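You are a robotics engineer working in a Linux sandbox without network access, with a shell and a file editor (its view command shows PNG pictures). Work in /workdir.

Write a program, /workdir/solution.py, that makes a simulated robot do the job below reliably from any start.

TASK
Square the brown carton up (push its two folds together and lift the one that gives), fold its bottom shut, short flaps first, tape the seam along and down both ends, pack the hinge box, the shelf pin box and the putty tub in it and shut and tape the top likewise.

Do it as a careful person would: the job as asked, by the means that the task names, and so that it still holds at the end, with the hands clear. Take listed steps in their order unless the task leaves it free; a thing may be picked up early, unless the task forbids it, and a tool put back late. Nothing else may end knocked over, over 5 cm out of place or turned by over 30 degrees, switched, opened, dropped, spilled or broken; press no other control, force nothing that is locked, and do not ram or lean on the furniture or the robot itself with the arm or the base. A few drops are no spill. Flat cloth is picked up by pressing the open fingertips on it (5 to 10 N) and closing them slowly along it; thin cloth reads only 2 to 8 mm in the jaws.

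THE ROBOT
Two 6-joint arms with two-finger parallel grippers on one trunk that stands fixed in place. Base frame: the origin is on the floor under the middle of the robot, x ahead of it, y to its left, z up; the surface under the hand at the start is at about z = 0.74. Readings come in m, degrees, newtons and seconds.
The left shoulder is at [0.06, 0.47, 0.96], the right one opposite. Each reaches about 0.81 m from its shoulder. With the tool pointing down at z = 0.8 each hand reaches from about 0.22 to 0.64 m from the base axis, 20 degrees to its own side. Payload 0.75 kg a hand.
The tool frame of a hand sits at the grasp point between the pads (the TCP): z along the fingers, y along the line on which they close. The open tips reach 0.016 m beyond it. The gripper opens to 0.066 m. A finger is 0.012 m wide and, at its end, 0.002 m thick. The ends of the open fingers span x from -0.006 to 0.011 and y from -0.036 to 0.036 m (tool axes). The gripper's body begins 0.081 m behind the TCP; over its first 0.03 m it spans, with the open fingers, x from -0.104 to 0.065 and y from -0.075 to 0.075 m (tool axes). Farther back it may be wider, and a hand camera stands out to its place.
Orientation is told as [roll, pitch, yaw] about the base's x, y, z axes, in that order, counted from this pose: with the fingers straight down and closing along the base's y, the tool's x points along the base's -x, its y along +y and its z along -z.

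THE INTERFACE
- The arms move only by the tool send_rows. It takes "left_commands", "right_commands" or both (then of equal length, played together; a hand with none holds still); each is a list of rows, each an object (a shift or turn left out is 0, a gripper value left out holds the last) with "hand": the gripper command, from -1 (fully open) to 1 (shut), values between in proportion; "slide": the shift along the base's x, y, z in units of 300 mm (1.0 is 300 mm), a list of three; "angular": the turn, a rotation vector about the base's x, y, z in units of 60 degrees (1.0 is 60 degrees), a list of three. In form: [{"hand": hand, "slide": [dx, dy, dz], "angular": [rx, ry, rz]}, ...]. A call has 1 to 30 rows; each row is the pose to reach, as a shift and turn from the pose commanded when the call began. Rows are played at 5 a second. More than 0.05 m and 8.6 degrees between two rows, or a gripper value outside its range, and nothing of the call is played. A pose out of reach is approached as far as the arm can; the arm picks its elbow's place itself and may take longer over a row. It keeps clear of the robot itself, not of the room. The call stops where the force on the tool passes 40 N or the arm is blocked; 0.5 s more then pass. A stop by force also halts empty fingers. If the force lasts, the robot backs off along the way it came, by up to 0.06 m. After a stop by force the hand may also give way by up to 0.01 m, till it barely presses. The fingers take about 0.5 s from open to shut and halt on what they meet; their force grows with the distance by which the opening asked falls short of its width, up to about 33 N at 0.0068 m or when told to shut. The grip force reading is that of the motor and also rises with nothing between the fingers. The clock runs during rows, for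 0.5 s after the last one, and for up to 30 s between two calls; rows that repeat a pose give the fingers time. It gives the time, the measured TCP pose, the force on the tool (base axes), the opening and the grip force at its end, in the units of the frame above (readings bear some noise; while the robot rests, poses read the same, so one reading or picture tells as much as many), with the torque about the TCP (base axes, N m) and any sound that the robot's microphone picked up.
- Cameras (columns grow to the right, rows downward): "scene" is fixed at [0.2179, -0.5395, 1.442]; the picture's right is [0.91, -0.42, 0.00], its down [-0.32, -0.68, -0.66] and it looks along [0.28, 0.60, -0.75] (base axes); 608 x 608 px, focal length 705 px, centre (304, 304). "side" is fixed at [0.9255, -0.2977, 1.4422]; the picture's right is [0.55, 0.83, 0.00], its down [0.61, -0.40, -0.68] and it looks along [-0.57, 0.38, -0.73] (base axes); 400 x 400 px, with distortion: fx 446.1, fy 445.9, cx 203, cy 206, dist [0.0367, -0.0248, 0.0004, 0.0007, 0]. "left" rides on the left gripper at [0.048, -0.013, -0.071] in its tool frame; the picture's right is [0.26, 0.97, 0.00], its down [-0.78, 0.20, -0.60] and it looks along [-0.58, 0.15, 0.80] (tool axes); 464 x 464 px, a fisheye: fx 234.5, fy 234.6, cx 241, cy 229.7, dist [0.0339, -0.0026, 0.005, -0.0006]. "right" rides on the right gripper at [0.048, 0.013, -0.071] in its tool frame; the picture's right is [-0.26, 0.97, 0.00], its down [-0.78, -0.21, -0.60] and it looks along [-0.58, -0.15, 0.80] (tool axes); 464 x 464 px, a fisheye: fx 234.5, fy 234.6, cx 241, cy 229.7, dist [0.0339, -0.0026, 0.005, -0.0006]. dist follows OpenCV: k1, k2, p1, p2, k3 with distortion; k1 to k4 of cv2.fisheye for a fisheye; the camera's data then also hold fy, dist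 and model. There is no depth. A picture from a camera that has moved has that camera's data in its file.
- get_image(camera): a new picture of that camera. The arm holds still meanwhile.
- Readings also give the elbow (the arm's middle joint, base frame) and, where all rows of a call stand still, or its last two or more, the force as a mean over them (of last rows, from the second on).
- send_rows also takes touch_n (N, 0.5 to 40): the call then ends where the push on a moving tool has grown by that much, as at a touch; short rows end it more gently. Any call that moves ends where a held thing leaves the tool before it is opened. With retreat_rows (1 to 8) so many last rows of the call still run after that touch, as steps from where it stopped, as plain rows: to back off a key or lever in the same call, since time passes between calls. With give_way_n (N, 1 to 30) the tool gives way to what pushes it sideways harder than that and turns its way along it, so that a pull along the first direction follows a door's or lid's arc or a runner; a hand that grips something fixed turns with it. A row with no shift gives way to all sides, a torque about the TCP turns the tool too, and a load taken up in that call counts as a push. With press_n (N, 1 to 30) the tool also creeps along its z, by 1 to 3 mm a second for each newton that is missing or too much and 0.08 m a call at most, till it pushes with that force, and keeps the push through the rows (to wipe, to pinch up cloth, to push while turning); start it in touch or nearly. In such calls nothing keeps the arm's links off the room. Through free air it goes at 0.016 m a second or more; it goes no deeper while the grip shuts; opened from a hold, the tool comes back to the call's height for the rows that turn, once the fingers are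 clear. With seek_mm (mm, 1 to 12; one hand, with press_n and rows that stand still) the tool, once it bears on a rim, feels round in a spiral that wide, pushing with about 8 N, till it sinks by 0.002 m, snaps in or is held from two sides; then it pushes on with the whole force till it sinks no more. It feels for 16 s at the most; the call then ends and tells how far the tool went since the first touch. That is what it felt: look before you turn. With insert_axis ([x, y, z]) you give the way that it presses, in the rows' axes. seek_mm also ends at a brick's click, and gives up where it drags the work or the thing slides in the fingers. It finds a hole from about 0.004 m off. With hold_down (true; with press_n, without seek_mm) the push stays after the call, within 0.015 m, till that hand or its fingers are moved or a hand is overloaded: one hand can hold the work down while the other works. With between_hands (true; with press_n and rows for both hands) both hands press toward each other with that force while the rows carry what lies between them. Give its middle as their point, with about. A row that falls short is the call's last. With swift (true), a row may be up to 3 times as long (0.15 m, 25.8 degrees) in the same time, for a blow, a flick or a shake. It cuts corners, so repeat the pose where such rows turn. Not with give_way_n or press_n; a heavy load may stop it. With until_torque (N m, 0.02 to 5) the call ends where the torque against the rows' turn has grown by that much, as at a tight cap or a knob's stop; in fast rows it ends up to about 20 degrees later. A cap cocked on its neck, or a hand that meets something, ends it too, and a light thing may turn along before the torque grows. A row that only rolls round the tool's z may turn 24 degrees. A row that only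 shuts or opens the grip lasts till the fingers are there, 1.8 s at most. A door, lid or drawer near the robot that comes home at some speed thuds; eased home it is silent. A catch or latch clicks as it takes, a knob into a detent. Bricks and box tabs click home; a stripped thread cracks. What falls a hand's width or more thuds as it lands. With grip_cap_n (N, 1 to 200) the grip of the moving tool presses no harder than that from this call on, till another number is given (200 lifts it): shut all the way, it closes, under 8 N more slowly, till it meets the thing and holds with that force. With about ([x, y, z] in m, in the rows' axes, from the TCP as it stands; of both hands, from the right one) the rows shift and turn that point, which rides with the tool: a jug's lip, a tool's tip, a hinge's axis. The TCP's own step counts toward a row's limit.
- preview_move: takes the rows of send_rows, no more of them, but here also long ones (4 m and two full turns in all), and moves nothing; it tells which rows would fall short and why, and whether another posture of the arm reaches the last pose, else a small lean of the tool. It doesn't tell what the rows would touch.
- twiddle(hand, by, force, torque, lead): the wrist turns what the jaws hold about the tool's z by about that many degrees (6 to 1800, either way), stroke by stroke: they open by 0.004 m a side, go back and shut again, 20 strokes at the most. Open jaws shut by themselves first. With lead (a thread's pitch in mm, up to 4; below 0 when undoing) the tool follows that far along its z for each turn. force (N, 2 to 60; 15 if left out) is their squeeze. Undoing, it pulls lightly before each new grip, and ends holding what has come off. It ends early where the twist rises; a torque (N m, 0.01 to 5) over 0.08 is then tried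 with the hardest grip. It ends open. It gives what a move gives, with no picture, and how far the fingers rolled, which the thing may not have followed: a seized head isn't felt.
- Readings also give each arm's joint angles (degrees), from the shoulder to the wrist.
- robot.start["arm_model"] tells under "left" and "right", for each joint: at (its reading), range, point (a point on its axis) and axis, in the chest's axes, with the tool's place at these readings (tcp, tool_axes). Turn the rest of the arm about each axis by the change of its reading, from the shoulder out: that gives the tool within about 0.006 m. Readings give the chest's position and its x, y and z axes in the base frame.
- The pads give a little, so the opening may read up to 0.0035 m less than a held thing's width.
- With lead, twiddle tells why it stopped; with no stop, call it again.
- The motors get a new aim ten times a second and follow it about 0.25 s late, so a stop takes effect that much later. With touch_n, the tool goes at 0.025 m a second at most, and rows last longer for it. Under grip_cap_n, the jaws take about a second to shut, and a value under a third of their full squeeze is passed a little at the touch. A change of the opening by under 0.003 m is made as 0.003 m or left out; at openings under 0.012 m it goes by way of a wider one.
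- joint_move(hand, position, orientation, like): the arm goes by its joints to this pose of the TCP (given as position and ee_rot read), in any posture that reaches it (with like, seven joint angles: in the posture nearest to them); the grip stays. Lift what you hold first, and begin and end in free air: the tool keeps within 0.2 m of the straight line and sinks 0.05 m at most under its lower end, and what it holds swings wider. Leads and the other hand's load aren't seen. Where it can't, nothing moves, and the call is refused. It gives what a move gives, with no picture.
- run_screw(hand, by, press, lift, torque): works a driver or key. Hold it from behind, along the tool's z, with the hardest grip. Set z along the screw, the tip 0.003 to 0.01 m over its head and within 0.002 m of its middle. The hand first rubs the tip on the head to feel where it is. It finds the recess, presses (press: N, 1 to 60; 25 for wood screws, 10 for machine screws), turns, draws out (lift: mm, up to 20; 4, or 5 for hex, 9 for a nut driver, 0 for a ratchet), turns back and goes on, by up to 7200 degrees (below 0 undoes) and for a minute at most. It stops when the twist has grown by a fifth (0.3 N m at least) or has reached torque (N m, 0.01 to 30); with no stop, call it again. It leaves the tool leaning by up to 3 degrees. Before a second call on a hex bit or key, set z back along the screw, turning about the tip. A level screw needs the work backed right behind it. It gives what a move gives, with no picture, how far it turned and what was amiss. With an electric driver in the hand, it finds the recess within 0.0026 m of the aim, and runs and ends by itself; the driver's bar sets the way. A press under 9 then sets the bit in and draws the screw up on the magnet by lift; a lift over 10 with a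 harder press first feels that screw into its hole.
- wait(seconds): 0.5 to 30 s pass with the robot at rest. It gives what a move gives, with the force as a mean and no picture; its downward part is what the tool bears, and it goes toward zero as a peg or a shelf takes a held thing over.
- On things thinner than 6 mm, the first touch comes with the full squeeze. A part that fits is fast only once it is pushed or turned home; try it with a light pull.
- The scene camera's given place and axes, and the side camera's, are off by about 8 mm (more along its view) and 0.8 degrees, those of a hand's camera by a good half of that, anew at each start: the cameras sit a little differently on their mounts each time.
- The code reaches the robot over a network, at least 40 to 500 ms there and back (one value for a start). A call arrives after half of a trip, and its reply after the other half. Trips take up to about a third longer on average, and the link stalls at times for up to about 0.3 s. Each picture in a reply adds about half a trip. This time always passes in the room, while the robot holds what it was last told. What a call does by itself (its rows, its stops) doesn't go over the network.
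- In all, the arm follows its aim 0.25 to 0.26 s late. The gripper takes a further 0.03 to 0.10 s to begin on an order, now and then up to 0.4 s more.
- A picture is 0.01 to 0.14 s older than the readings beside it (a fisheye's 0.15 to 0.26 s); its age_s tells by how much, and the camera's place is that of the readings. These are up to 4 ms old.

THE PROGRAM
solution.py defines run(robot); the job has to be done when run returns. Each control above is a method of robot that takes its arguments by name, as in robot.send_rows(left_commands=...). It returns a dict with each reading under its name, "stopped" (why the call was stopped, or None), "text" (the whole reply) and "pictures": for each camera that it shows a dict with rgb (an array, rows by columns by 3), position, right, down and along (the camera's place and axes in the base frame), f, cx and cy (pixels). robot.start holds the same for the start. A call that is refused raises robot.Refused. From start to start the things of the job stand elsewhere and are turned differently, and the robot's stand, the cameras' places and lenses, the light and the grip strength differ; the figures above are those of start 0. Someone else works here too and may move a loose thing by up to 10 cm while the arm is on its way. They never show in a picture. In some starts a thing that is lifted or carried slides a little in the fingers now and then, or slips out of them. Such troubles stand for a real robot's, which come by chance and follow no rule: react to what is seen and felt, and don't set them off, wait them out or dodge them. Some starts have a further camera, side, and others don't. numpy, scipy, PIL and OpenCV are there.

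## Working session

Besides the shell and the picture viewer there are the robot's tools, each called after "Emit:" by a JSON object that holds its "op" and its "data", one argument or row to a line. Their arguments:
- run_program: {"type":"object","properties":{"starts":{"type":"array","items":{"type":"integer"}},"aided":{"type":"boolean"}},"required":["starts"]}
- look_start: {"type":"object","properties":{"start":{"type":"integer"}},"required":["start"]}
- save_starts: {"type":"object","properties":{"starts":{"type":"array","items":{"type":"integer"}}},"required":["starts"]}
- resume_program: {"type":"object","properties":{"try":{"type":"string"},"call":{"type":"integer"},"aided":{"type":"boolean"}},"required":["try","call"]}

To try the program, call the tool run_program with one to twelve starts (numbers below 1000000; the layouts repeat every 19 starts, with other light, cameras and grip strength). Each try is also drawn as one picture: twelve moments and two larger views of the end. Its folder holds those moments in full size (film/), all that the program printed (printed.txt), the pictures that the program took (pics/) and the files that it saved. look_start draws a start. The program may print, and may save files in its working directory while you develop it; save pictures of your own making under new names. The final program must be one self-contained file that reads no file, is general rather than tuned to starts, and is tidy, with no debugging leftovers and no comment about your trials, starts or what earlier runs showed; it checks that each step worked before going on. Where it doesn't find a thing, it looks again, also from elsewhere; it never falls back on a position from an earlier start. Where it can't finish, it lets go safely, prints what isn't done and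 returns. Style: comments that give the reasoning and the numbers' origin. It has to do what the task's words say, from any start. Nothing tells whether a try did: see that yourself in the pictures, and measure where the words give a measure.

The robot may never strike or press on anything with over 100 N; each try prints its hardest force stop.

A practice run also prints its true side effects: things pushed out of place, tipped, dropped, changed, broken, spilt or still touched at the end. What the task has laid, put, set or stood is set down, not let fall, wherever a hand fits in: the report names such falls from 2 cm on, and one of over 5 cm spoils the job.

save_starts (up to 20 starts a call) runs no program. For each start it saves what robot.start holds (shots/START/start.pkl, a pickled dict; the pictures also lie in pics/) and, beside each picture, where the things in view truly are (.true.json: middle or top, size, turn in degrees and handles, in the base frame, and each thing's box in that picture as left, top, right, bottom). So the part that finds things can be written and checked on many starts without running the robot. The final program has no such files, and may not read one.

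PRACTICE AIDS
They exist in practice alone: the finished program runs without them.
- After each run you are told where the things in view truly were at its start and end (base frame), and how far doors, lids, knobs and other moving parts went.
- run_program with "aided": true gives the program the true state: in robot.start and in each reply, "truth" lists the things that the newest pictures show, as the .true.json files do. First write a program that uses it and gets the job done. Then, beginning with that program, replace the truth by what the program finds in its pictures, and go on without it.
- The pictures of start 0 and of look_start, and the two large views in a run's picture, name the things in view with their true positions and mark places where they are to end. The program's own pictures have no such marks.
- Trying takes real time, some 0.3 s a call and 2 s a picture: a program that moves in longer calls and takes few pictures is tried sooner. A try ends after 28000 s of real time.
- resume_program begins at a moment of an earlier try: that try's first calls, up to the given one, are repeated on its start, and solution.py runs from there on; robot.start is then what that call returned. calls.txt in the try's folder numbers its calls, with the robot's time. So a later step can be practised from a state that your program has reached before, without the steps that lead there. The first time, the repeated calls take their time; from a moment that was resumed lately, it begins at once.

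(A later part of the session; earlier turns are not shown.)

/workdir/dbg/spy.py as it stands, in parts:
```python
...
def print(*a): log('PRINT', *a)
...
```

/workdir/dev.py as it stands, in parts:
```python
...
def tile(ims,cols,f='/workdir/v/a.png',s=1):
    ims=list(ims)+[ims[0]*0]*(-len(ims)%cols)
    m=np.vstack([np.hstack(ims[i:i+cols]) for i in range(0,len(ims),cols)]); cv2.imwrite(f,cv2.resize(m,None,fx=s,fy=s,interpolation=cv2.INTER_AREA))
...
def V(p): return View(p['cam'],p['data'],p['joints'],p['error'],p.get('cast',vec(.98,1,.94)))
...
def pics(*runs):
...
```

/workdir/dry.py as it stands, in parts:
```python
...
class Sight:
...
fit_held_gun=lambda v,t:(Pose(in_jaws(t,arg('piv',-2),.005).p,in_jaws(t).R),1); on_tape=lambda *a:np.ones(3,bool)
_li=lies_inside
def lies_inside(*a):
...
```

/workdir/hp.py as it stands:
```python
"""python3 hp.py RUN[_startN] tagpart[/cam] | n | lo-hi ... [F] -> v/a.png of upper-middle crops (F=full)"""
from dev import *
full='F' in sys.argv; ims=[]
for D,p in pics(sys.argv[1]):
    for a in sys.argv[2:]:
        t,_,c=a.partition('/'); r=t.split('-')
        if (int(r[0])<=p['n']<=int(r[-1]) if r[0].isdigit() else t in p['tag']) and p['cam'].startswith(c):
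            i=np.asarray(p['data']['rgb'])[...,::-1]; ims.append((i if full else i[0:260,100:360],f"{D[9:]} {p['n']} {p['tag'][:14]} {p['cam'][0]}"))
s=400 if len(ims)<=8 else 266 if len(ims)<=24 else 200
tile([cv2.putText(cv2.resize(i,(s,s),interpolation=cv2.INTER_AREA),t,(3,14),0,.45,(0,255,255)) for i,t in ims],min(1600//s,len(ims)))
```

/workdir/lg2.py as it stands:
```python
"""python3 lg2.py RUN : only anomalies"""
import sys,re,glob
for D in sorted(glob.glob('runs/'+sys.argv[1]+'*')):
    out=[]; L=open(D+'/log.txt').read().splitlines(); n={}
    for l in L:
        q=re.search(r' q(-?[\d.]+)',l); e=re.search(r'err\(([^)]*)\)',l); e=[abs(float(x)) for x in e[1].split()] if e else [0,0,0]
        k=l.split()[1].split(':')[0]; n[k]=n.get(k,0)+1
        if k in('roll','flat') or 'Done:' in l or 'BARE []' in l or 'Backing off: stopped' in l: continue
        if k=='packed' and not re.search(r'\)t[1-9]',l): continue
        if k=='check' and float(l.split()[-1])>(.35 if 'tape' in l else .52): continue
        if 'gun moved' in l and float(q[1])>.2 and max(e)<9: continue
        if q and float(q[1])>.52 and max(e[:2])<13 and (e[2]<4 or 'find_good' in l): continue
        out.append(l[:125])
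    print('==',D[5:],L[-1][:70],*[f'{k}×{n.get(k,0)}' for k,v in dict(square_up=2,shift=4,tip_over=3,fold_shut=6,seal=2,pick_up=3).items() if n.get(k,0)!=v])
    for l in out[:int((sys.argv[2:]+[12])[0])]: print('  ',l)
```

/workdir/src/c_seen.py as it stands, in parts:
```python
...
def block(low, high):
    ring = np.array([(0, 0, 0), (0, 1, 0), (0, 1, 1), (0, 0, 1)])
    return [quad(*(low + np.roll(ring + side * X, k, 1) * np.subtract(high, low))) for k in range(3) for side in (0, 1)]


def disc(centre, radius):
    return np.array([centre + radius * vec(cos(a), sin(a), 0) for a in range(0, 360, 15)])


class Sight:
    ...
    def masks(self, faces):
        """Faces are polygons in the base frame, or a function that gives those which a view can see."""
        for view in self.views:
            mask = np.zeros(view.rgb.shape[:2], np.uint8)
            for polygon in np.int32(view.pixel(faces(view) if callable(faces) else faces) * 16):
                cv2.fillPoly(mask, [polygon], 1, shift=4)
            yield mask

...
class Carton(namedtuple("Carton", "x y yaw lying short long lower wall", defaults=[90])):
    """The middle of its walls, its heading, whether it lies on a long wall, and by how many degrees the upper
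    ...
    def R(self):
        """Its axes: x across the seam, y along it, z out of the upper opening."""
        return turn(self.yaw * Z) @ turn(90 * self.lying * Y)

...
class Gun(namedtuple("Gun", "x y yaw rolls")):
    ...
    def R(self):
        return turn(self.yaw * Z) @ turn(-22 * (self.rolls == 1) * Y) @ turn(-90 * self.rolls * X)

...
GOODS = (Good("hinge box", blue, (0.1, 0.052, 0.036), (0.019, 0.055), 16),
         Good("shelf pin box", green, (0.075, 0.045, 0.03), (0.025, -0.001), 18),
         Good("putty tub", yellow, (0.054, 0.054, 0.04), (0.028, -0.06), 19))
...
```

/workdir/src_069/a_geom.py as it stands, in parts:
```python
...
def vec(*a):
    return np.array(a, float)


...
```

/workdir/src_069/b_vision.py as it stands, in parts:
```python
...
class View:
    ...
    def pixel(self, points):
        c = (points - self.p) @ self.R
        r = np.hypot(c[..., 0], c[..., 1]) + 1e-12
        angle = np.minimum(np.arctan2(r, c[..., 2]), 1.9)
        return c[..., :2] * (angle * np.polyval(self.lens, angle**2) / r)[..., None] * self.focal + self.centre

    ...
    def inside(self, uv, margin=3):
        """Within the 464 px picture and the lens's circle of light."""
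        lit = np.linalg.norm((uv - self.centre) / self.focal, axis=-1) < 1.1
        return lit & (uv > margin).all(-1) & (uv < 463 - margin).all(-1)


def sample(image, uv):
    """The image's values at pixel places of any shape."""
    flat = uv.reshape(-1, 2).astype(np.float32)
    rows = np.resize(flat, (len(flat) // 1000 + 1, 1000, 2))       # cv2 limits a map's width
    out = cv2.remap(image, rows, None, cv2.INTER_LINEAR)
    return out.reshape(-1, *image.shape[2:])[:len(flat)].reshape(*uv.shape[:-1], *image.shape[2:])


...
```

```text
truly, parts that move: brown carton left wall turns from 90 (shut) to 0 (open) degrees: 2 at the start, 2 to 135 on the way, 89.9 at the end; brown carton left top flap turns from 90 (shut) to 0 (open) degrees: 0 at the start, 0 to 100.7 on the way, 89.9 at the end; brown carton front top flap turns from 90 (shut) to 0 (open) degrees: 0 at the start, -0.2 to 90.3 on the way, 90.2 at the end; brown carton left bottom flap turns from 90 (shut) to 0 (open) degrees: 0 at the start, 0 to 101 on the way, 89.7 at the end; brown carton front bottom flap turns from 90 (shut) to 0 (open) degrees: 0 at the start, -1.1 to 90.3 on the way, 90 at the end; brown carton back wall turns from 90 (shut) to 0 (open) degrees: 178 at the start, 45 to 178 on the way, 90.1 at the end; brown carton back top flap turns from 90 (shut) to 0 (open) degrees: 0 at the start, -3.8 to 90.3 on the way, 90.2 at the end; brown carton back bottom flap turns from 90 (shut) to 0 (open) degrees: 0 at the start, -1.4 to 90.3 on the way, 90 at the end
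[446] PRINT Done: tape the top

start 35: the program ran to its end; ended at 952 s after 443 calls; force stops 0; side effects: none; picture: runs/070_start35/film.png
truly, at the start (base frame, m): brown carton middle [0.364, -0.082, 0.742], turned 90.0 degrees; hinge box middle [0.361, 0.431, 0.77], turned 73.0 degrees; brown carton inside top [0.409, -0.082, 0.818], turned 90.0 degrees; shelf pin box middle [0.448, 0.41, 0.767], turned 81.0 degrees; putty tub middle [0.531, 0.389, 0.772], turned 76.0 degrees; returns board middle [0.443, 0.411, 0.746], turned 76.0 degrees; brown carton back top flap middle [0.274, 0.067, 0.751], turned to 0.0 degrees (shut 90.0, open 0.0); brown carton front top flap middle [0.275, -0.083, 0.742], turned to 0.0 degrees (shut 90.0, open 0.0); brown carton back wall middle [0.363, 0.068, 0.751], turned to 178.0 degrees (shut 90.0, open 0.0); brown carton left top flap middle [0.279, -0.118, 0.748], turned to 0.0 degrees (shut 90.0, open 0.0); brown carton right top flap middle [0.278, 0.102, 0.744], turned to -0.0 degrees (shut 90.0, open 0.0); brown carton right bottom flap middle [0.448, 0.104, 0.744], turned to -0.0 degrees (shut 90.0, open 0.0); brown carton left wall middle [0.364, -0.117, 0.748], turned to 2.0 degrees (shut 90.0, open 0.0); brown carton right wall middle [0.363, 0.103, 0.744], turned to 2.0 degrees (shut 90.0, open 0.0); brown carton back bottom flap middle [0.452, 0.069, 0.751], turned to 0.0 degrees (shut 90.0, open 0.0); brown carton front bottom flap middle [0.453, -0.081, 0.742], turned to 0.0 degrees (shut 90.0, open 0.0)
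truly, at the end (base frame, m): brown carton middle [0.322, -0.066, 0.792], turned 132.0 degrees; hinge box middle [0.354, 0.051, 0.765], turned -140.0 degrees; brown carton inside top [0.38, -0.015, 0.748], turned 132.0 degrees; shelf pin box middle [0.405, 0.005, 0.758], turned -138.0 degrees; putty tub middle [0.447, -0.04, 0.767], turned -175.0 degrees; brown carton right top flap middle [0.331, 0.041, 0.839], turned to 89.9 degrees (shut 90.0, open 0.0); brown carton right wall middle [0.305, 0.069, 0.792], turned to 89.8 degrees (shut 90.0, open 0.0); brown carton back top flap middle [0.408, 0.012, 0.843], turned to 90.2 degrees (shut 90.0, open 0.0); brown carton front top flap middle [0.351, -0.04, 0.843], turned to 90.2 degrees (shut 90.0, open 0.0); red tape gun middle [0.385, -0.294, 0.769], turned 3.0 degrees; brown carton right bottom flap middle [0.331, 0.041, 0.745], turned to 89.7 degrees (shut 90.0, open 0.0); brown carton back wall middle [0.437, 0.037, 0.792], turned to 90.2 degrees (shut 90.0, open 0.0); brown carton left top flap middle [0.429, -0.069, 0.839], turned to 89.9 degrees (shut 90.0, open 0.0); brown carton left wall middle [0.454, -0.098, 0.792], turned to 89.8 degrees (shut 90.0, open 0.0); brown carton back bottom flap middle [0.408, 0.011, 0.742], turned to 90.0 degrees (shut 90.0, open 0.0); brown carton front bottom flap middle [0.351, -0.04, 0.742], turned to 90.0 degrees (shut 90.0, open 0.0)
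truly, parts that move: brown carton back top flap turns from 90 (shut) to 0 (open) degrees: 0 at the start, -3.6 to 90.3 on the way, 90.2 at the end; brown carton front top flap turns from 90 (shut) to 0 (open) degrees: 0 at the start, -1 to 90.3 on the way, 90.2 at the end; brown carton back wall turns from 90 (shut) to 0 (open) degrees: 178 at the start, 45.7 to 178 on the way, 90.2 at the end; brown carton left top flap turns from 90 (shut) to 0 (open) degrees: 0 at the start, 0 to 101.2 on the way, 89.9 at the end; brown carton right top flap turns from 90 (shut) to 0 (open) degrees: -0 at the start, -0 to 98.4 on the way, 89.9 at the end; brown carton right bottom flap turns from 90 (shut) to 0 (open) degrees: -0 at the start, -0 to 99.9 on the way, 89.7 at the end; brown carton left wall turns from 90 (shut) to 0 (open) degrees: 2 at the start, 2 to 134.3 on the way, 89.8 at the end; brown carton right wall turns from 90 (shut) to 0 (open) degrees: 2 at the start, 2 to 92.4 on the way, 89.8 at the end
[441] PRINT Done: tape the top

start 36: the program ran to its end; ended at 938 s after 439 calls; force stops 0; side effects: none; picture: runs/070_start36/film.png
truly, at the start (base frame, m): brown carton middle [0.38, -0.095, 0.742], turned 90.0 degrees; hinge box middle [0.336, 0.347, 0.77], turned 82.0 degrees; brown carton inside top [0.425, -0.095, 0.818], turned 90.0 degrees; shelf pin box middle [0.426, 0.34, 0.767], turned 90.0 degrees; putty tub middle [0.511, 0.334, 0.772], turned 86.0 degrees; brown carton back top flap middle [0.291, 0.055, 0.751], turned to 0.0 degrees (shut 90.0, open 0.0); brown carton back wall middle [0.38, 0.055, 0.751], turned to 178.0 degrees (shut 90.0, open 0.0); brown carton left top flap middle [0.295, -0.13,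 0.748], turned to 0.0 degrees (shut 90.0, open 0.0); brown carton front top flap middle [0.291, -0.095, 0.742], turned to 0.0 degrees (shut 90.0, open 0.0); brown carton left wall middle [0.38, -0.13, 0.748], turned to 2.0 degrees (shut 90.0, open 0.0); brown carton back bottom flap middle [0.469, 0.055, 0.751], turned to 0.0 degrees (shut 90.0, open 0.0); returns board middle [0.421, 0.34, 0.746], turned 86.0 degrees; brown carton left bottom flap middle [0.465, -0.13, 0.748], turned to 0.0 degrees (shut 90.0, open 0.0); brown carton front bottom flap middle [0.469, -0.095, 0.742], turned to 0.0 degrees (shut 90.0, open 0.0); red tape gun middle [0.378, -0.313, 0.769], turned 8.0 degrees
truly, at the end (base frame, m): brown carton middle [0.32, -0.067, 0.792], turned 134.0 degrees; hinge box middle [0.348, 0.041, 0.765], turned -131.0 degrees; brown carton inside top [0.376, -0.014, 0.748], turned 134.0 degrees; shelf pin box middle [0.395, 0.001, 0.758], turned -137.0 degrees; putty tub middle [0.441, -0.041, 0.767], turned -167.0 degrees; brown carton right top flap middle [0.325, 0.04, 0.839], turned to 89.9 degrees (shut 90.0, open 0.0); brown carton right wall middle [0.298, 0.067, 0.792], turned to 89.9 degrees (shut 90.0, open 0.0); brown carton back top flap middle [0.404, 0.013, 0.843], turned to 90.2 degrees (shut 90.0, open 0.0); brown carton front top flap middle [0.348, -0.04, 0.843], turned to 90.2 degrees (shut 90.0, open 0.0); red tape gun middle [0.386, -0.311, 0.769], turned 10.0 degrees; brown carton back wall middle [0.431, 0.04, 0.792], turned to 90.1 degrees (shut 90.0, open 0.0); brown carton left top flap middle [0.427, -0.066, 0.839], turned to 89.9 degrees (shut 90.0, open 0.0); returns board middle [0.421, 0.34, 0.746], turned 86.0 degrees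; brown carton left wall middle [0.453, -0.094, 0.792], turned to 89.9 degrees (shut 90.0, open 0.0); brown carton back bottom flap middle [0.404, 0.013, 0.742], turned to 90.0 degrees (shut 90.0, open 0.0); brown carton front bottom flap middle [0.348, -0.04, 0.742], turned to 90.0 degrees (shut 90.0, open 0.0)
truly, parts that move: brown carton back top flap turns from 90 (shut) to 0 (open) degrees: 0 at the start, -3.4 to 90.3 on the way, 90.2 at the end; brown carton back wall turns from 90 (shut) to 0 (open) degrees: 178 at the start, 45 to 178 on the way, 90.1 at the end; brown carton left top flap turns from 90 (shut) to 0 (open) degrees: 0 at the start, 0 to 100.5 on the way, 89.9 at the end; brown carton front top flap turns from 90 (shut) to 0 (open) degrees: 0 at the start, -0.6 to 90.3 on the way, 90.2 at the end; brown carton left wall turns from 90 (shut) to 0 (open) degrees: 2 at the start, 2 to 135 on the way, 89.9 at the end; brown carton back bottom flap turns from 90 (shut) to 0 (open) degrees: 0 at the start, 0 to 90.3 on the way, 90 at the end; brown carton left bottom flap turns from 90 (shut) to 0 (open) degrees: 0 at the start, 0 to 100.7 on the way, 89.7 at the end; brown carton front bottom flap turns from 90 (shut) to 0 (open) degrees: 0 at the start, 0 to 90.3 on the way, 90 at the end
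[437] PRINT Done: tape the top

start 37: the program ran to its end; ended at 909 s after 485 calls; force stops 0; side effects: none; picture: runs/070_start37/film.png
truly, at the start (base frame, m): hinge box middle [0.525, 0.327, 0.77], turned -91.0 degrees; brown carton inside top [0.425, -0.145, 0.818], turned 90.0 degrees; shelf pin box middle [0.435, 0.323, 0.767], turned -83.0 degrees; putty tub middle [0.35, 0.319, 0.772], turned -87.0 degrees; brown carton left top flap middle [0.295, -0.18, 0.748], turned to 0.0 degrees (shut 90.0, open 0.0); brown carton front top flap middle [0.291, -0.145, 0.742], turned to 0.0 degrees (shut 90.0, open 0.0); brown carton left wall middle [0.38, -0.18, 0.748], turned to 2.0 degrees (shut 90.0, open 0.0); returns board middle [0.44, 0.323, 0.746], turned -87.0 degrees; brown carton right wall middle [0.38, 0.04, 0.744], turned to 2.0 degrees (shut 90.0, open 0.0); brown carton right top flap middle [0.295, 0.04, 0.744], turned to -0.0 degrees (shut 90.0, open 0.0); brown carton back top flap middle [0.291, 0.005, 0.751], turned to 0.0 degrees (shut 90.0, open 0.0); brown carton right bottom flap middle [0.465, 0.04, 0.744], turned to -0.0 degrees (shut 90.0, open 0.0); brown carton back wall middle [0.38, 0.005, 0.751], turned to 178.0 degrees (shut 90.0, open 0.0); brown carton left bottom flap middle [0.465, -0.18, 0.748], turned to 0.0 degrees (shut 90.0, open 0.0); brown carton front bottom flap middle [0.469, -0.145, 0.742], turned to 0.0 degrees (shut 90.0, open 0.0); brown carton back bottom flap middle [0.469, 0.005, 0.751], turned to 0.0 degrees (shut 90.0, open 0.0)
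truly, at the end (base frame, m): brown carton middle [0.32, -0.072, 0.792], turned 132.0 degrees; hinge box middle [0.35, 0.035, 0.765], turned 47.0 degrees; brown carton inside top [0.377, -0.021, 0.748], turned 132.0 degrees; shelf pin box middle [0.398, -0.003, 0.758], turned 43.0 degrees; putty tub middle [0.443, -0.048, 0.767], turned 21.0 degrees; brown carton right top flap middle [0.328, 0.034, 0.839], turned to 89.9 degrees (shut 90.0, open 0.0); brown carton right wall middle [0.302, 0.063, 0.792], turned to 89.9 degrees (shut 90.0, open 0.0); brown carton back top flap middle [0.406, 0.005, 0.843], turned to 90.1 degrees (shut 90.0, open 0.0); brown carton front top flap middle [0.348, -0.047, 0.843], turned to 90.2 degrees (shut 90.0, open 0.0); red tape gun middle [0.419, -0.366, 0.769], turned 10.0 degrees; brown carton back wall middle [0.434, 0.031, 0.792], turned to 90.1 degrees (shut 90.0, open 0.0); brown carton left top flap middle [0.426, -0.075, 0.839], turned to 89.8 degrees (shut 90.0, open 0.0); returns board middle [0.44, 0.323, 0.746], turned -87.0 degrees; brown carton left wall middle [0.452, -0.104, 0.792], turned to 89.9 degrees (shut 90.0, open 0.0); brown carton back bottom flap middle [0.406, 0.005, 0.742], turned to 90.0 degrees (shut 90.0, open 0.0); brown carton front bottom flap middle [0.348, -0.047, 0.742], turned to 90.0 degrees (shut 90.0, open 0.0)
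truly, parts that move: brown carton left top flap turns from 90 (shut) to 0 (open) degrees: 0 at the start, 0 to 100.9 on the way, 89.8 at the end; brown carton front top flap turns from 90 (shut) to 0 (open) degrees: 0 at the start, 0 to 90.3 on the way, 90.2 at the end; brown carton left wall turns from 90 (shut) to 0 (open) degrees: 2 at the start, 2 to 135 on the way, 89.9 at the end; brown carton right wall turns from 90 (shut) to 0 (open) degrees: 2 at the start, 2 to 135 on the way, 89.9 at the end; brown carton right top flap turns from 90 (shut) to 0 (open) degrees: -0 at the start, -42 to 98.7 on the way, 89.9 at the end; brown carton back top flap turns from 90 (shut) to 0 (open) degrees: 0 at the start, -3.1 to 90.2 on the way, 90.1 at the end; brown carton right bottom flap turns from 90 (shut) to 0 (open) degrees: -0 at the start, -0 to 99.5 on the way, 89.7 at the end; brown carton back wall turns from 90 (shut) to 0 (open) degrees: 178 at the start, 45 to 178 on the way, 90.1 at the end
[483] PRINT Done: tape the top

start 38: the program ran to its end; ended at 898 s after 482 calls; force stops 0; side effects: none; picture: runs/070_start38/film.png
truly, at the start (base frame, m): hinge box middle [0.45, 0.378, 0.77], turned -94.0 degrees; brown carton inside top [0.425, -0.095, 0.818], turned 90.0 degrees; shelf pin box middle [0.36, 0.38, 0.767], turned -86.0 degrees; putty tub middle [0.275, 0.381, 0.772], turned -91.0 degrees; brown carton left wall middle [0.38, -0.13, 0.748], turned to 2.0 degrees (shut 90.0, open 0.0); brown carton left top flap middle [0.295, -0.13, 0.748], turned to 0.0 degrees (shut 90.0, open 0.0); brown carton front top flap middle [0.291, -0.095, 0.742], turned to 0.0 degrees (shut 90.0, open 0.0); brown carton back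 wall middle [0.38, 0.055, 0.751], turned to 178.0 degrees (shut 90.0, open 0.0); returns board middle [0.365, 0.379, 0.746], turned -91.0 degrees; brown carton back top flap middle [0.291, 0.055, 0.751], turned to 0.0 degrees (shut 90.0, open 0.0); brown carton left bottom flap middle [0.465, -0.13, 0.748], turned to 0.0 degrees (shut 90.0, open 0.0); brown carton front bottom flap middle [0.469, -0.095, 0.742], turned to 0.0 degrees (shut 90.0, open 0.0); brown carton right wall middle [0.38, 0.09, 0.744], turned to 2.0 degrees (shut 90.0, open 0.0); brown carton back bottom flap middle [0.469, 0.055, 0.751], turned to 0.0 degrees (shut 90.0, open 0.0); brown carton right top flap middle [0.295, 0.09, 0.744], turned to -0.0 degrees (shut 90.0, open 0.0); red tape gun middle [0.384, -0.331, 0.769], turned 11.0 degrees
truly, at the end (base frame, m): brown carton middle [0.329, -0.071, 0.792], turned 133.0 degrees; hinge box middle [0.356, 0.044, 0.765], turned 47.0 degrees; brown carton inside top [0.386, -0.019, 0.748], turned 133.0 degrees; shelf pin box middle [0.403, 0.002, 0.758], turned 43.0 degrees; putty tub middle [0.451, -0.045, 0.767], turned 15.0 degrees; brown carton right top flap middle [0.335, 0.038, 0.839], turned to 89.9 degrees (shut 90.0, open 0.0); brown carton right wall middle [0.308, 0.066, 0.792], turned to 87.5 degrees (shut 90.0, open 0.0); brown carton back top flap middle [0.41, 0.012, 0.843], turned to 90.0 degrees (shut 90.0, open 0.0); red tape gun middle [0.387, -0.333, 0.769], turned 12.0 degrees; brown carton front top flap middle [0.358, -0.045, 0.843], turned to 90.2 degrees (shut 90.0, open 0.0); brown carton back wall middle [0.438, 0.038, 0.792], turned to 92.5 degrees (shut 90.0, open 0.0); brown carton left top flap middle [0.433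, -0.072, 0.839], turned to 89.9 degrees (shut 90.0, open 0.0); returns board middle [0.365, 0.379, 0.746], turned -91.0 degrees; brown carton left wall middle [0.46, -0.099, 0.792], turned to 87.5 degrees (shut 90.0, open 0.0); brown carton back bottom flap middle [0.41, 0.012, 0.742], turned to 90.0 degrees (shut 90.0, open 0.0); brown carton front bottom flap middle [0.358, -0.045, 0.742], turned to 90.0 degrees (shut 90.0, open 0.0)
truly, parts that move: brown carton left wall turns from 90 (shut) to 0 (open) degrees: 2 at the start, 2 to 133.9 on the way, 87.5 at the end; brown carton left top flap turns from 90 (shut) to 0 (open) degrees: 0 at the start, 0 to 99.8 on the way, 89.9 at the end; brown carton front top flap turns from 90 (shut) to 0 (open) degrees: 0 at the start, -1 to 90.3 on the way, 90.2 at the end; brown carton back wall turns from 90 (shut) to 0 (open) degrees: 178 at the start, 46.1 to 178 on the way, 92.5 at the end; brown carton back top flap turns from 90 (shut) to 0 (open) degrees: 0 at the start, -2.5 to 90 on the way, 90 at the end; brown carton left bottom flap turns from 90 (shut) to 0 (open) degrees: 0 at the start, 0 to 101.3 on the way, 89.7 at the end; brown carton front bottom flap turns from 90 (shut) to 0 (open) degrees: 0 at the start, -1.5 to 90.3 on the way, 90 at the end; brown carton right wall turns from 90 (shut) to 0 (open) degrees: 2 at the start, 2 to 90.8 on the way, 87.5 at the end
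[480] PRINT Done: tape the top

start 39: the program ran to its end; ended at 892 s after 463 calls; force stops 0; side effects: none; picture: runs/070_start39/film.png
truly, at the start (base frame, m): brown carton middle [0.38, -0.045, 0.742], turned 90.0 degrees; hinge box middle [0.431, 0.383, 0.77], turned -88.0 degrees; brown carton inside top [0.425, -0.045, 0.818], turned 90.0 degrees; shelf pin box middle [0.341, 0.374, 0.767], turned -80.0 degrees; putty tub middle [0.256, 0.366, 0.772], turned -84.0 degrees; brown carton left wall middle [0.38, -0.08, 0.748], turned to 2.0 degrees (shut 90.0, open 0.0); brown carton left top flap middle [0.295, -0.08, 0.748], turned to 0.0 degrees (shut 90.0, open 0.0); brown carton front top flap middle [0.291, -0.045, 0.742], turned to 0.0 degrees (shut 90.0, open 0.0); brown carton back wall middle [0.38, 0.105, 0.751], turned to 178.0 degrees (shut 90.0, open 0.0); brown carton left bottom flap middle [0.465, -0.08, 0.748], turned to 0.0 degrees (shut 90.0, open 0.0); brown carton front bottom flap middle [0.469, -0.045, 0.742], turned to 0.0 degrees (shut 90.0, open 0.0); brown carton back top flap middle [0.291, 0.105, 0.751], turned to 0.0 degrees (shut 90.0, open 0.0); brown carton right wall middle [0.38, 0.14, 0.744], turned to 2.0 degrees (shut 90.0, open 0.0); brown carton back bottom flap middle [0.469, 0.105, 0.751], turned to 0.0 degrees (shut 90.0, open 0.0); brown carton right top flap middle [0.295, 0.14, 0.744], turned to -0.0 degrees (shut 90.0, open 0.0); brown carton right bottom flap middle [0.465, 0.14, 0.744], turned to -0.0 degrees (shut 90.0, open 0.0)
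truly, at the end (base frame, m): brown carton middle [0.324, -0.064, 0.792], turned 133.0 degrees; hinge box middle [0.348, 0.056, 0.765], turned 40.0 degrees; brown carton inside top [0.38, -0.012, 0.748], turned 133.0 degrees; shelf pin box middle [0.398, 0.006, 0.758], turned 42.0 degrees; putty tub middle [0.447, -0.038, 0.767], turned 21.0 degrees; brown carton right top flap middle [0.33, 0.042, 0.839], turned to 89.9 degrees (shut 90.0, open 0.0); brown carton right wall middle [0.304, 0.07, 0.792], turned to 89.9 degrees (shut 90.0, open 0.0); brown carton back top flap middle [0.409, 0.015, 0.843], turned to 90.2 degrees (shut 90.0, open 0.0); brown carton front top flap middle [0.352, -0.038, 0.843], turned to 90.2 degrees (shut 90.0, open 0.0); red tape gun middle [0.393, -0.264, 0.769], turned 6.0 degrees; brown carton back wall middle [0.437, 0.041, 0.792], turned to 90.1 degrees (shut 90.0, open 0.0); returns board middle [0.346, 0.375, 0.746], turned -84.0 degrees; brown carton left top flap middle [0.431, -0.065, 0.839], turned to 89.9 degrees (shut 90.0, open 0.0); brown carton left wall middle [0.457, -0.093, 0.792], turned to 89.9 degrees (shut 90.0, open 0.0); brown carton back bottom flap middle [0.409, 0.015, 0.742], turned to 90.0 degrees (shut 90.0, open 0.0); brown carton front bottom flap middle [0.352, -0.038, 0.742], turned to 90.0 degrees (shut 90.0, open 0.0)
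truly, parts that move: brown carton left wall turns from 90 (shut) to 0 (open) degrees: 2 at the start, 2 to 133.9 on the way, 89.9 at the end; brown carton left top flap turns from 90 (shut) to 0 (open) degrees: 0 at the start, 0 to 100.6 on the way, 89.9 at the end; brown carton front top flap turns from 90 (shut) to 0 (open) degrees: 0 at the start, -1.1 to 90.3 on the way, 90.2 at the end; brown carton back wall turns from 90 (shut) to 0 (open) degrees: 178 at the start, 46.1 to 178 on the way, 90.1 at the end; brown carton left bottom flap turns from 90 (shut) to 0 (open) degrees: 0 at the start, 0 to 100.9 on the way, 89.7 at the end; brown carton front bottom flap turns from 90 (shut) to 0 (open) degrees: 0 at the start, 0 to 90.3 on the way, 90 at the end; brown carton back top flap turns from 90 (shut) to 0 (open) degrees: 0 at the start, -2.9 to 90.3 on the way, 90.2 at the end; brown carton right wall turns from 90 (shut) to 0 (open) degrees: 2 at the start, 2 to 133.9 on the way, 89.9 at the end
[461] PRINT Done: tape the top

start 27: the program ran to its end; ended at 874 s after 448 calls; force stops 0; side effects: none; picture: runs/070_start27/film.png
truly, at the start (base frame, m): brown carton middle [0.38, -0.045, 0.742], turned 90.0 degrees; hinge box middle [0.428, 0.363, 0.77], turned -96.0 degrees; brown carton inside top [0.425, -0.045, 0.818], turned 90.0 degrees; shelf pin box middle [0.339, 0.366, 0.767], turned -88.0 degrees; putty tub middle [0.254, 0.369, 0.772], turned -92.0 degrees; returns board middle [0.344, 0.366, 0.746], turned -92.0 degrees; brown carton left top flap middle [0.295, -0.08, 0.748], turned to 0.0 degrees (shut 90.0, open 0.0); brown carton front top flap middle [0.291, -0.045, 0.742], turned to 0.0 degrees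 (shut 90.0, open 0.0); brown carton back top flap middle [0.291, 0.105, 0.751], turned to 0.0 degrees (shut 90.0, open 0.0); brown carton left wall middle [0.38, -0.08, 0.748], turned to 2.0 degrees (shut 90.0, open 0.0); brown carton back wall middle [0.38, 0.105, 0.751], turned to 178.0 degrees (shut 90.0, open 0.0); brown carton right top flap middle [0.295, 0.14, 0.744], turned to -0.0 degrees (shut 90.0, open 0.0); brown carton right wall middle [0.38, 0.14, 0.744], turned to 2.0 degrees (shut 90.0, open 0.0); brown carton right bottom flap middle [0.465, 0.14, 0.744], turned to -0.0 degrees (shut 90.0, open 0.0); brown carton left bottom flap middle [0.465, -0.08, 0.748], turned to 0.0 degrees (shut 90.0, open 0.0); brown carton front bottom flap middle [0.469, -0.045, 0.742], turned to 0.0 degrees (shut 90.0, open 0.0)
truly, at the end (base frame, m): brown carton middle [0.325, -0.064, 0.792], turned 133.0 degrees; hinge box middle [0.355, 0.043, 0.765], turned 49.0 degrees; brown carton inside top [0.381, -0.012, 0.748], turned 133.0 degrees; shelf pin box middle [0.4, 0.003, 0.758], turned 43.0 degrees; brown carton right top flap middle [0.331, 0.042, 0.839], turned to 89.8 degrees (shut 90.0, open 0.0); brown carton right wall middle [0.305, 0.07, 0.792], turned to 89.9 degrees (shut 90.0, open 0.0); brown carton back top flap middle [0.409, 0.014, 0.843], turned to 90.0 degrees (shut 90.0, open 0.0); brown carton front top flap middle [0.353, -0.039, 0.843], turned to 90.1 degrees (shut 90.0, open 0.0); red tape gun middle [0.395, -0.301, 0.769], turned -6.0 degrees; brown carton back wall middle [0.438, 0.04, 0.792], turned to 90.1 degrees (shut 90.0, open 0.0); returns board middle [0.344, 0.366, 0.746], turned -92.0 degrees; brown carton left top flap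 middle [0.431, -0.066, 0.839], turned to 89.8 degrees (shut 90.0, open 0.0); brown carton left wall middle [0.457, -0.094, 0.792], turned to 89.9 degrees (shut 90.0, open 0.0); brown carton back bottom flap middle [0.409, 0.014, 0.742], turned to 90.0 degrees (shut 90.0, open 0.0); brown carton front bottom flap middle [0.353, -0.039, 0.742], turned to 90.0 degrees (shut 90.0, open 0.0); brown carton left bottom flap middle [0.431, -0.066, 0.745], turned to 89.7 degrees (shut 90.0, open 0.0)
truly, parts that move: brown carton left top flap turns from 90 (shut) to 0 (open) degrees: 0 at the start, 0 to 100.7 on the way, 89.8 at the end; brown carton front top flap turns from 90 (shut) to 0 (open) degrees: 0 at the start, -0.3 to 90.3 on the way, 90.1 at the end; brown carton back top flap turns from 90 (shut) to 0 (open) degrees: 0 at the start, -3.7 to 90.1 on the way, 90 at the end; brown carton left wall turns from 90 (shut) to 0 (open) degrees: 2 at the start, 2 to 134.8 on the way, 89.9 at the end; brown carton back wall turns from 90 (shut) to 0 (open) degrees: 178 at the start, 45.2 to 178 on the way, 90.1 at the end; brown carton right top flap turns from 90 (shut) to 0 (open) degrees: -0 at the start, -0 to 97.8 on the way, 89.8 at the end; brown carton right wall turns from 90 (shut) to 0 (open) degrees: 2 at the start, 2 to 92.4 on the way, 89.9 at the end; brown carton right bottom flap turns from 90 (shut) to 0 (open) degrees: -0 at the start, -0 to 99.9 on the way, 89.7 at the end
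[446] PRINT Done: tape the top

start 28: the program ran to its end; ended at 1038 s after 498 calls; force stops 0; side effects: none; picture: runs/070_start28/film.png
truly, at the start (base frame, m): brown carton middle [0.38, -0.045, 0.742], turned 90.0 degrees; hinge box middle [0.524, 0.405, 0.77], turned -86.0 degrees; brown carton inside top [0.425, -0.045, 0.818], turned 90.0 degrees; shelf pin box middle [0.435, 0.393, 0.767], turned -78.0 degrees; putty tub middle [0.35, 0.381, 0.772], turned -82.0 degrees; brown carton left wall middle [0.38, -0.08, 0.748], turned to 2.0 degrees (shut 90.0, open 0.0); brown carton left top flap middle [0.295, -0.08, 0.748], turned to 0.0 degrees (shut 90.0, open 0.0); brown carton front top flap middle [0.291, -0.045, 0.742], turned to 0.0 degrees (shut 90.0, open 0.0); brown carton back wall middle [0.38, 0.105, 0.751], turned to 178.0 degrees (shut 90.0, open 0.0); brown carton left bottom flap middle [0.465, -0.08, 0.748], turned to 0.0 degrees (shut 90.0, open 0.0); brown carton back top flap middle [0.291, 0.105, 0.751], turned to 0.0 degrees (shut 90.0, open 0.0); returns board middle [0.439, 0.394, 0.746], turned -82.0 degrees; brown carton front bottom flap middle [0.469, -0.045, 0.742], turned to 0.0 degrees (shut 90.0, open 0.0); brown carton right wall middle [0.38, 0.14, 0.744], turned to 2.0 degrees (shut 90.0, open 0.0); brown carton back bottom flap middle [0.469, 0.105, 0.751], turned to 0.0 degrees (shut 90.0, open 0.0); brown carton right top flap middle [0.295, 0.14, 0.744], turned to -0.0 degrees (shut 90.0, open 0.0)
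truly, at the end (base frame, m): brown carton middle [0.322, -0.067, 0.792], turned 134.0 degrees; hinge box middle [0.349, 0.05, 0.765], turned 48.0 degrees; brown carton inside top [0.378, -0.014, 0.748], turned 134.0 degrees; shelf pin box middle [0.398, 0.006, 0.758], turned 43.0 degrees; putty tub middle [0.442, -0.043, 0.767], turned 29.0 degrees; brown carton right top flap middle [0.327, 0.04, 0.839], turned to 89.8 degrees (shut 90.0, open 0.0); brown carton right wall middle [0.301, 0.067, 0.792], turned to 89.8 degrees (shut 90.0, open 0.0); brown carton back top flap middle [0.406, 0.013, 0.843], turned to 90.0 degrees (shut 90.0, open 0.0); brown carton front top flap middle [0.35, -0.04, 0.843], turned to 90.1 degrees (shut 90.0, open 0.0); red tape gun middle [0.447, -0.313, 0.769], turned 17.0 degrees; brown carton back wall middle [0.433, 0.039, 0.792], turned to 90.2 degrees (shut 90.0, open 0.0); brown carton left top flap middle [0.429, -0.067, 0.839], turned to 89.8 degrees (shut 90.0, open 0.0); brown carton left wall middle [0.455, -0.095, 0.792], turned to 89.8 degrees (shut 90.0, open 0.0); brown carton back bottom flap middle [0.406, 0.013, 0.742], turned to 90.0 degrees (shut 90.0, open 0.0); brown carton front bottom flap middle [0.35, -0.041, 0.742], turned to 90.0 degrees (shut 90.0, open 0.0); returns board middle [0.439, 0.394, 0.746], turned -82.0 degrees
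truly, parts that move: brown carton left wall turns from 90 (shut) to 0 (open) degrees: 2 at the start, 2 to 135 on the way, 89.8 at the end; brown carton left top flap turns from 90 (shut) to 0 (open) degrees: 0 at the start, 0 to 100.8 on the way, 89.8 at the end; brown carton front top flap turns from 90 (shut) to 0 (open) degrees: 0 at the start, -1.2 to 90.3 on the way, 90.1 at the end; brown carton back wall turns from 90 (shut) to 0 (open) degrees: 178 at the start, 45 to 178 on the way, 90.2 at the end; brown carton left bottom flap turns from 90 (shut) to 0 (open) degrees: 0 at the start, 0 to 101.1 on the way, 89.7 at the end; brown carton back top flap turns from 90 (shut) to 0 (open) degrees: 0 at the start, -2.5 to 90.1 on the way, 90 at the end; brown carton front bottom flap turns from 90 (shut) to 0 (open) degrees: 0 at the start, 0 to 90.1 on the way, 90 at the end; brown carton right wall turns from 90 (shut) to 0 (open) degrees: 2 at the start, 2 to 135 on the way, 89.8 at the end
[496] PRINT Done: tape the top
```

```bash
cd /workdir && cp -r src src_070 && python3 lg2.py 070 9
```

```text
== 070_start27 [446] PRINT Done: tape the top
   [155]     tape:5 gun moved (-1 -0 13) q0.59 err(0 2 10)
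   [166]     tape_up_first_end:5 gun moved (10 0 -15) q0.47 err(3 -2 9)
== 070_start28 [496] PRINT Done: tape the top seal×3
   [25] find_gun:6 (484 -289) 16 r0/1 q0.51 err(7 2 -0)
   [390]     tape:5 gun moved (-5 -0 6) q0.35 err(-28 13 -6)
   [399]     tape_up_first_end:5 gun moved (10 -0 -9) q0.42 err(-24 3 1)
   [406] PRINT Backing off: the right hand has slipped or is caught, 0.042 m from its aim
   [421] BARE left #..........
   [424] find_gun:6 (507 -284) 18 r0/1 q0.50 err(5 -2 0)
   [427] find_gun:6 (507 -284) 18 r0/1 q0.50 err(5 -2 -0)
== 070_start32 [494] PRINT Done: tape the top shift×6 pick_up×4
   [196] BARE left ##########.
   [323] MOVED putty tub (339 460 772) (339 406 772) t 0 pick_up:5<pack:5
   [327] PRINT Backing off: the jaws missed the putty tub
   [336] NOT inside hinge(14 56 765)t0 shelf(19 -4 759)t0
   [371] NOT inside hinge(15 56 765)t0 shelf(20 -4 759)t0 putty(23 -68 767)t0
== 070_start33 [514] PRINT Done: tape the top shift×5 seal×3
   [196] BARE left ######...
   [325] KEY grip:1<put_in:7 left hand out of reach, appr : row 1 (row 1: the arm can't take that pose from this posture; short 
   [325] PRINT Backing off: left hand out of reach, approached as far as the arm can
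== 070_start34 [446] PRINT Done: tape the top
== 070_start35 [441] PRINT Done: tape the top
== 070_start36 [437] PRINT Done: tape the top
   [34] find_good:5 putty tub (519 330 780) q0.30 err(8 -4 -12)
   [248] KEY grip:1<put_in:7 left hand out of reach, appr : row 1 (row 1: the arm can't take that pose from this posture; short 
   [248] PRINT Backing off: left hand out of reach, approached as far as the arm can
   [292] find_good:5 putty tub (520 330 780) q0.52 err(9 -4 -12)
== 070_start37 [483] PRINT Done: tape the top shift×7 fold_shut×7
   [333] NOT inside hinge(14 53 765)t0 shelf(23 -7 759)t0 putty(25 -70 767)t0
   [429]     tape:5 gun moved (1 0 12) q0.44 err(2 -2 -12)
== 070_start38 [480] PRINT Done: tape the top shift×5
== 070_start39 [461] PRINT Done: tape the top pick_up×4
   [202] BARE left ##########.
   [257] KEY grip:1<put_in:7 left hand out of reach, appr : row 1 (row 1: the arm can't take that pose from this posture; short 
   [257] PRINT Backing off: left hand out of reach, approached as far as the arm can
   [305] MOVED putty tub (256 366 772) (319 345 772) t 0 pause:1<pick_up:2
   [306] PRINT Backing off: the putty tub is no longer where it was seen
   [315] NOT inside hinge(25 70 765)t0 shelf(28 0 759)t0
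   [343] NOT inside hinge(25 69 765)t0 shelf(28 -1 759)t0 putty(34 -67 767)t0
```

```bash
cd /workdir && cat > t43.py <<'E'
from dev import *
A=pics(*sys.argv[1:]); R={g.name:([],[]) for g in GOODS}; ims=[]
def count(views, carton, good):
    sight = Sight(views, lambda rgb: good.colour(rgb / rgb.max(2, keepdims=True).clip(0.2)))
    mask, = sight.masks(carton.rim + block(vec(-0.07, -0.105, -0.1), vec(0.07, 0.105, -0.04)) @ carton.R.T)
    return int(np.sum(cv2.erode(sight.votes[0], None)[mask > 0] > 0.5))
for i,(D,b) in enumerate(A):
    if 'lies_inside' in b['tag']:
        c=Carton(*b['carton']); T=b['truth']
        for g in GOODS:
            ins=np.all(np.abs(np.array(T[g.name]['centre'])[:2]-c[:2])<(.075,.11))
            R[g.name][int(ins)].append((count([V(b)],c,g),D[1:].replace('_start','_'),b['n']))
        if ins: ims.append(np.asarray(b['data']['rgb'])[:260,100:360,::-1])
for k,(o,i) in R.items(): print(k,'\n out',len(o),sorted(o)[-4:],'\n in',len(i),sorted(i)[:4],np.median([x[0] for x in i]))
tile(ims,5)
E
python3 t43.py 070
```

```text
hinge box 
 out 0 [] 
 in 32 [(686, '70_34', 271), (699, '70_34', 300), (706, '70_34', 329), (785, '70_28', 267)] 897.5
shelf pin box 
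 out 10 [(0, '70_36', 259), (0, '70_37', 273), (0, '70_38', 286), (0, '70_39', 268)] 
 in 22 [(344, '70_36', 288), (375, '70_34', 329), (383, '70_36', 322), (413, '70_34', 300)] 468.5
putty tub 
 out 22 [(0, '70_39', 299), (0, '70_39', 315), (3, '70_32', 315), (4, '70_36', 288)] 
 in 10 [(0, '70_39', 343), (15, '70_37', 333), (99, '70_32', 371), (102, '70_36', 322)] 271.5
```

View /workdir/v/a.png

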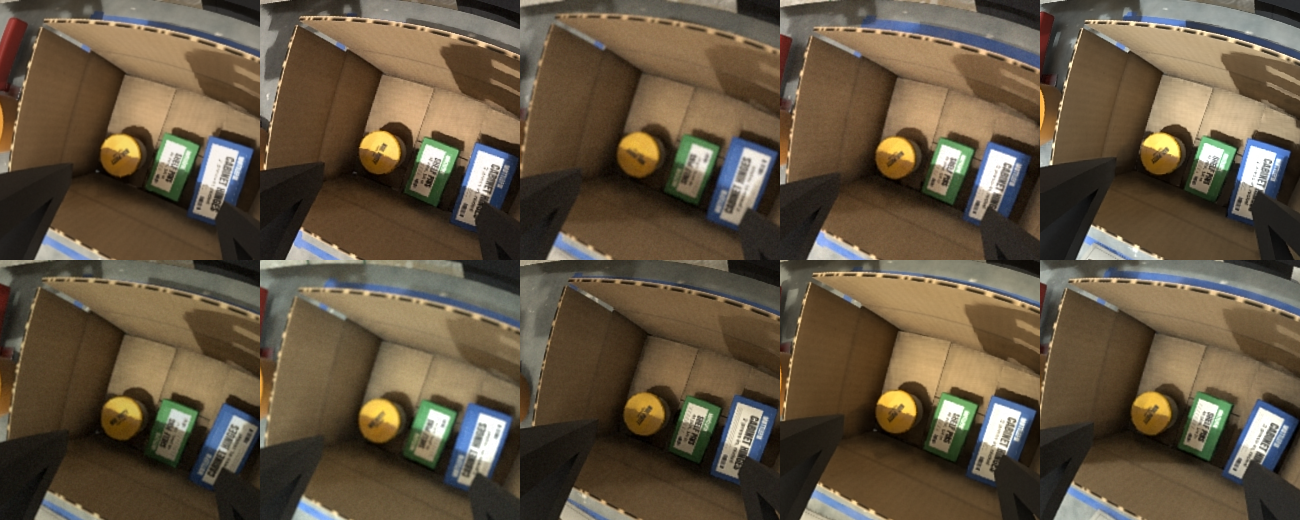

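```bash
cd /workdir && cat > t44.py <<'E'
from dev import *
A=pics(*sys.argv[1:]); L={'tab':[],'in':[]}; C=[]
for D,b in A:
    k='in' if 'lies_inside' in b['tag'] else 'tab' if 'find_good' in b['tag'] else None
    if not k or 'putty tub' not in b['seen']: continue
    c=vec(*b['truth']['putty tub']['centre'])
    if (c[1]<.2)!=(k=='in'): continue
    v=V(b); uv=v.pixel(disc(c+.02*Z,.019))
    if not v.inside(uv).all(): continue
    s=np.median(sample(cv2.blur(v.rgb,(3,3)),uv),0); L[k].append((D[1:].replace('_start','_'),b['n'],s))
    if k=='in':
        ct=Carton(*b['carton']); mask,=Sight([v],card).masks(ct.rim + block(vec(-0.07, -0.105, -0.1), vec(-0.03, 0.105, -0.04)) @ ct.R.T)
        px=cv2.blur(v.rgb,(3,3))[mask>0]; C.append(np.percentile((px[:,1]-px[:,2])/(px[:,0]+.2),[50,99]))
for k,l in L.items():
    S=np.array([x[2] for x in l]); r,g,b=S.T
    for n,f in dict(r=r,rb=(r-b)/(r+.2),ggrb=(2*g-r-b)/(r+.2),rg=(3*r-2.5*g)/(r+.2),gb=(g-b)/(r+.2)).items(): print(k,n,np.percentile(f,[0,3,10,50,100]),l[f.argmin()][:2])
print(np.array(C).T)
E
python3 t44.py 066 067 069 070; python3 hp.py 070_start36 34 292; cp v/a.png v/b.png; python3 hp.py 070_start28 390 399; cp v/a.png v/c.png; python3 hp.py 070_start33 192-197; python3 -c "
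import cv2,numpy as np
cv2.imwrite('v/a.png',np.vstack([np.hstack([cv2.imread('v/b.png'),cv2.imread('v/c.png')]),cv2.resize(cv2.imread('v/a.png'),(1600,400))]))"; grep -n 'roll' runs/070_start33/log.txt | sed -n '10,22p' | cut -c1-130
```

```text
tab r [1.13 1.33 1.37 1.55 1.91] ('70_38', 325)
tab rb [0.2  0.27 0.37 0.6  0.69] ('69_31', 31)
tab ggrb [0.16 0.2  0.21 0.26 0.52] ('70_36', 34)
tab rg [0.43 0.47 0.58 0.84 0.97] ('69_24', 308)
tab gb [0.19 0.23 0.3  0.43 0.52] ('69_31', 31)
in r [0.83 0.83 0.84 1.   1.68] ('70_35', 328)
in rb [0.53 0.53 0.55 0.59 0.63] ('70_34', 329)
in ggrb [-0.01  0.01  0.05  0.09  0.24] ('70_34', 329)
in rg [0.83 0.86 0.93 1.03 1.11] ('70_28', 331)
in gb [0.26 0.28 0.31 0.35 0.39] ('70_34', 329)
[[0.14 0.15 0.15 0.15 0.14 0.16 0.14 0.15 0.16 0.15]
 [0.2  0.21 0.2  0.2  0.2  0.23 0.19 0.21 0.23 0.21]]
29:[162]   roll (-66 12) (-0 -63 11) 0 slip (4 4 2) jaw(1 -2 0)(37 1 -23) M-10 head1 tilt-0 W=88 rip
30:[166]   roll (0 12) (3 0 11) 10 slip (3 6 -1) jaw(1 -2 -0)(37 1 -22) M14 head0 tilt-1 W=88 rip, rip
31:[167]   roll (114 12) (1 127 -1) 13 slip (1 5 -2) jaw(-0 -3 -0)(37 1 -22) M-16 head2 tilt-3 W=88 rip, rip, rip
32:[168]   roll (137 -2) (18 143 -19) 53 slip (14 1 -8) jaw(-0 1 -1)(35 1 -23) M-40 head3 tilt-2 W=88
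33:[171]   roll (126 -2) (21 128 -28) 52 slip (14 6 -12) jaw(0 1 -2)(35 1 -22) M-66 head2 tilt-2 W=88
34:[172]   roll (126 -2) (21 127 -31) 52 slip (14 24 -39) jaw(2 1 -12)(33 -0 -22) M-101 head1 tilt-1 W=88
35:[173]   roll (126 -2) (22 126 -31) 52 slip (14 28 -47) jaw(2 1 -14)(32 -0 -23) M-95 head2 tilt-1 W=88
36:[174]   roll (126 -2) (21 126 -31) 52 slip (13 33 -56) jaw(3 1 -17)(32 -1 -22) M-106 head2 tilt-1 W=88
37:[175]   roll (126 -54) (21 127 -71) 53 slip (13 34 -59) jaw(3 1 -18)(32 -1 -23) M-109 head2 tilt0 W=88
38:[176]   roll (126 -40) (18 132 -57) 33 slip (12 51 -42) jaw(2 1 -17)(32 0 -23) M-76 head3 tilt1 W=88
39:[177]   roll (137 -40) (20 172 -74) 34 slip (15 48 -41) jaw(3 2 -17)(32 -0 -23) M-33 head1 tilt1 W=88 snap
40:[179]   roll (-170 75) (20 -157 64) -2 slip (27 10 -9) jaw(-1 5 -1)(30 2 -24) M-11 head2 tilt7 W=88
47:[219]   roll (-145 -54) (-0 -134 -53) 1 slip (5 5 3) jaw(1 -3 -0)(44 -0 -21) M-6 head1 tilt-2 W=88
```

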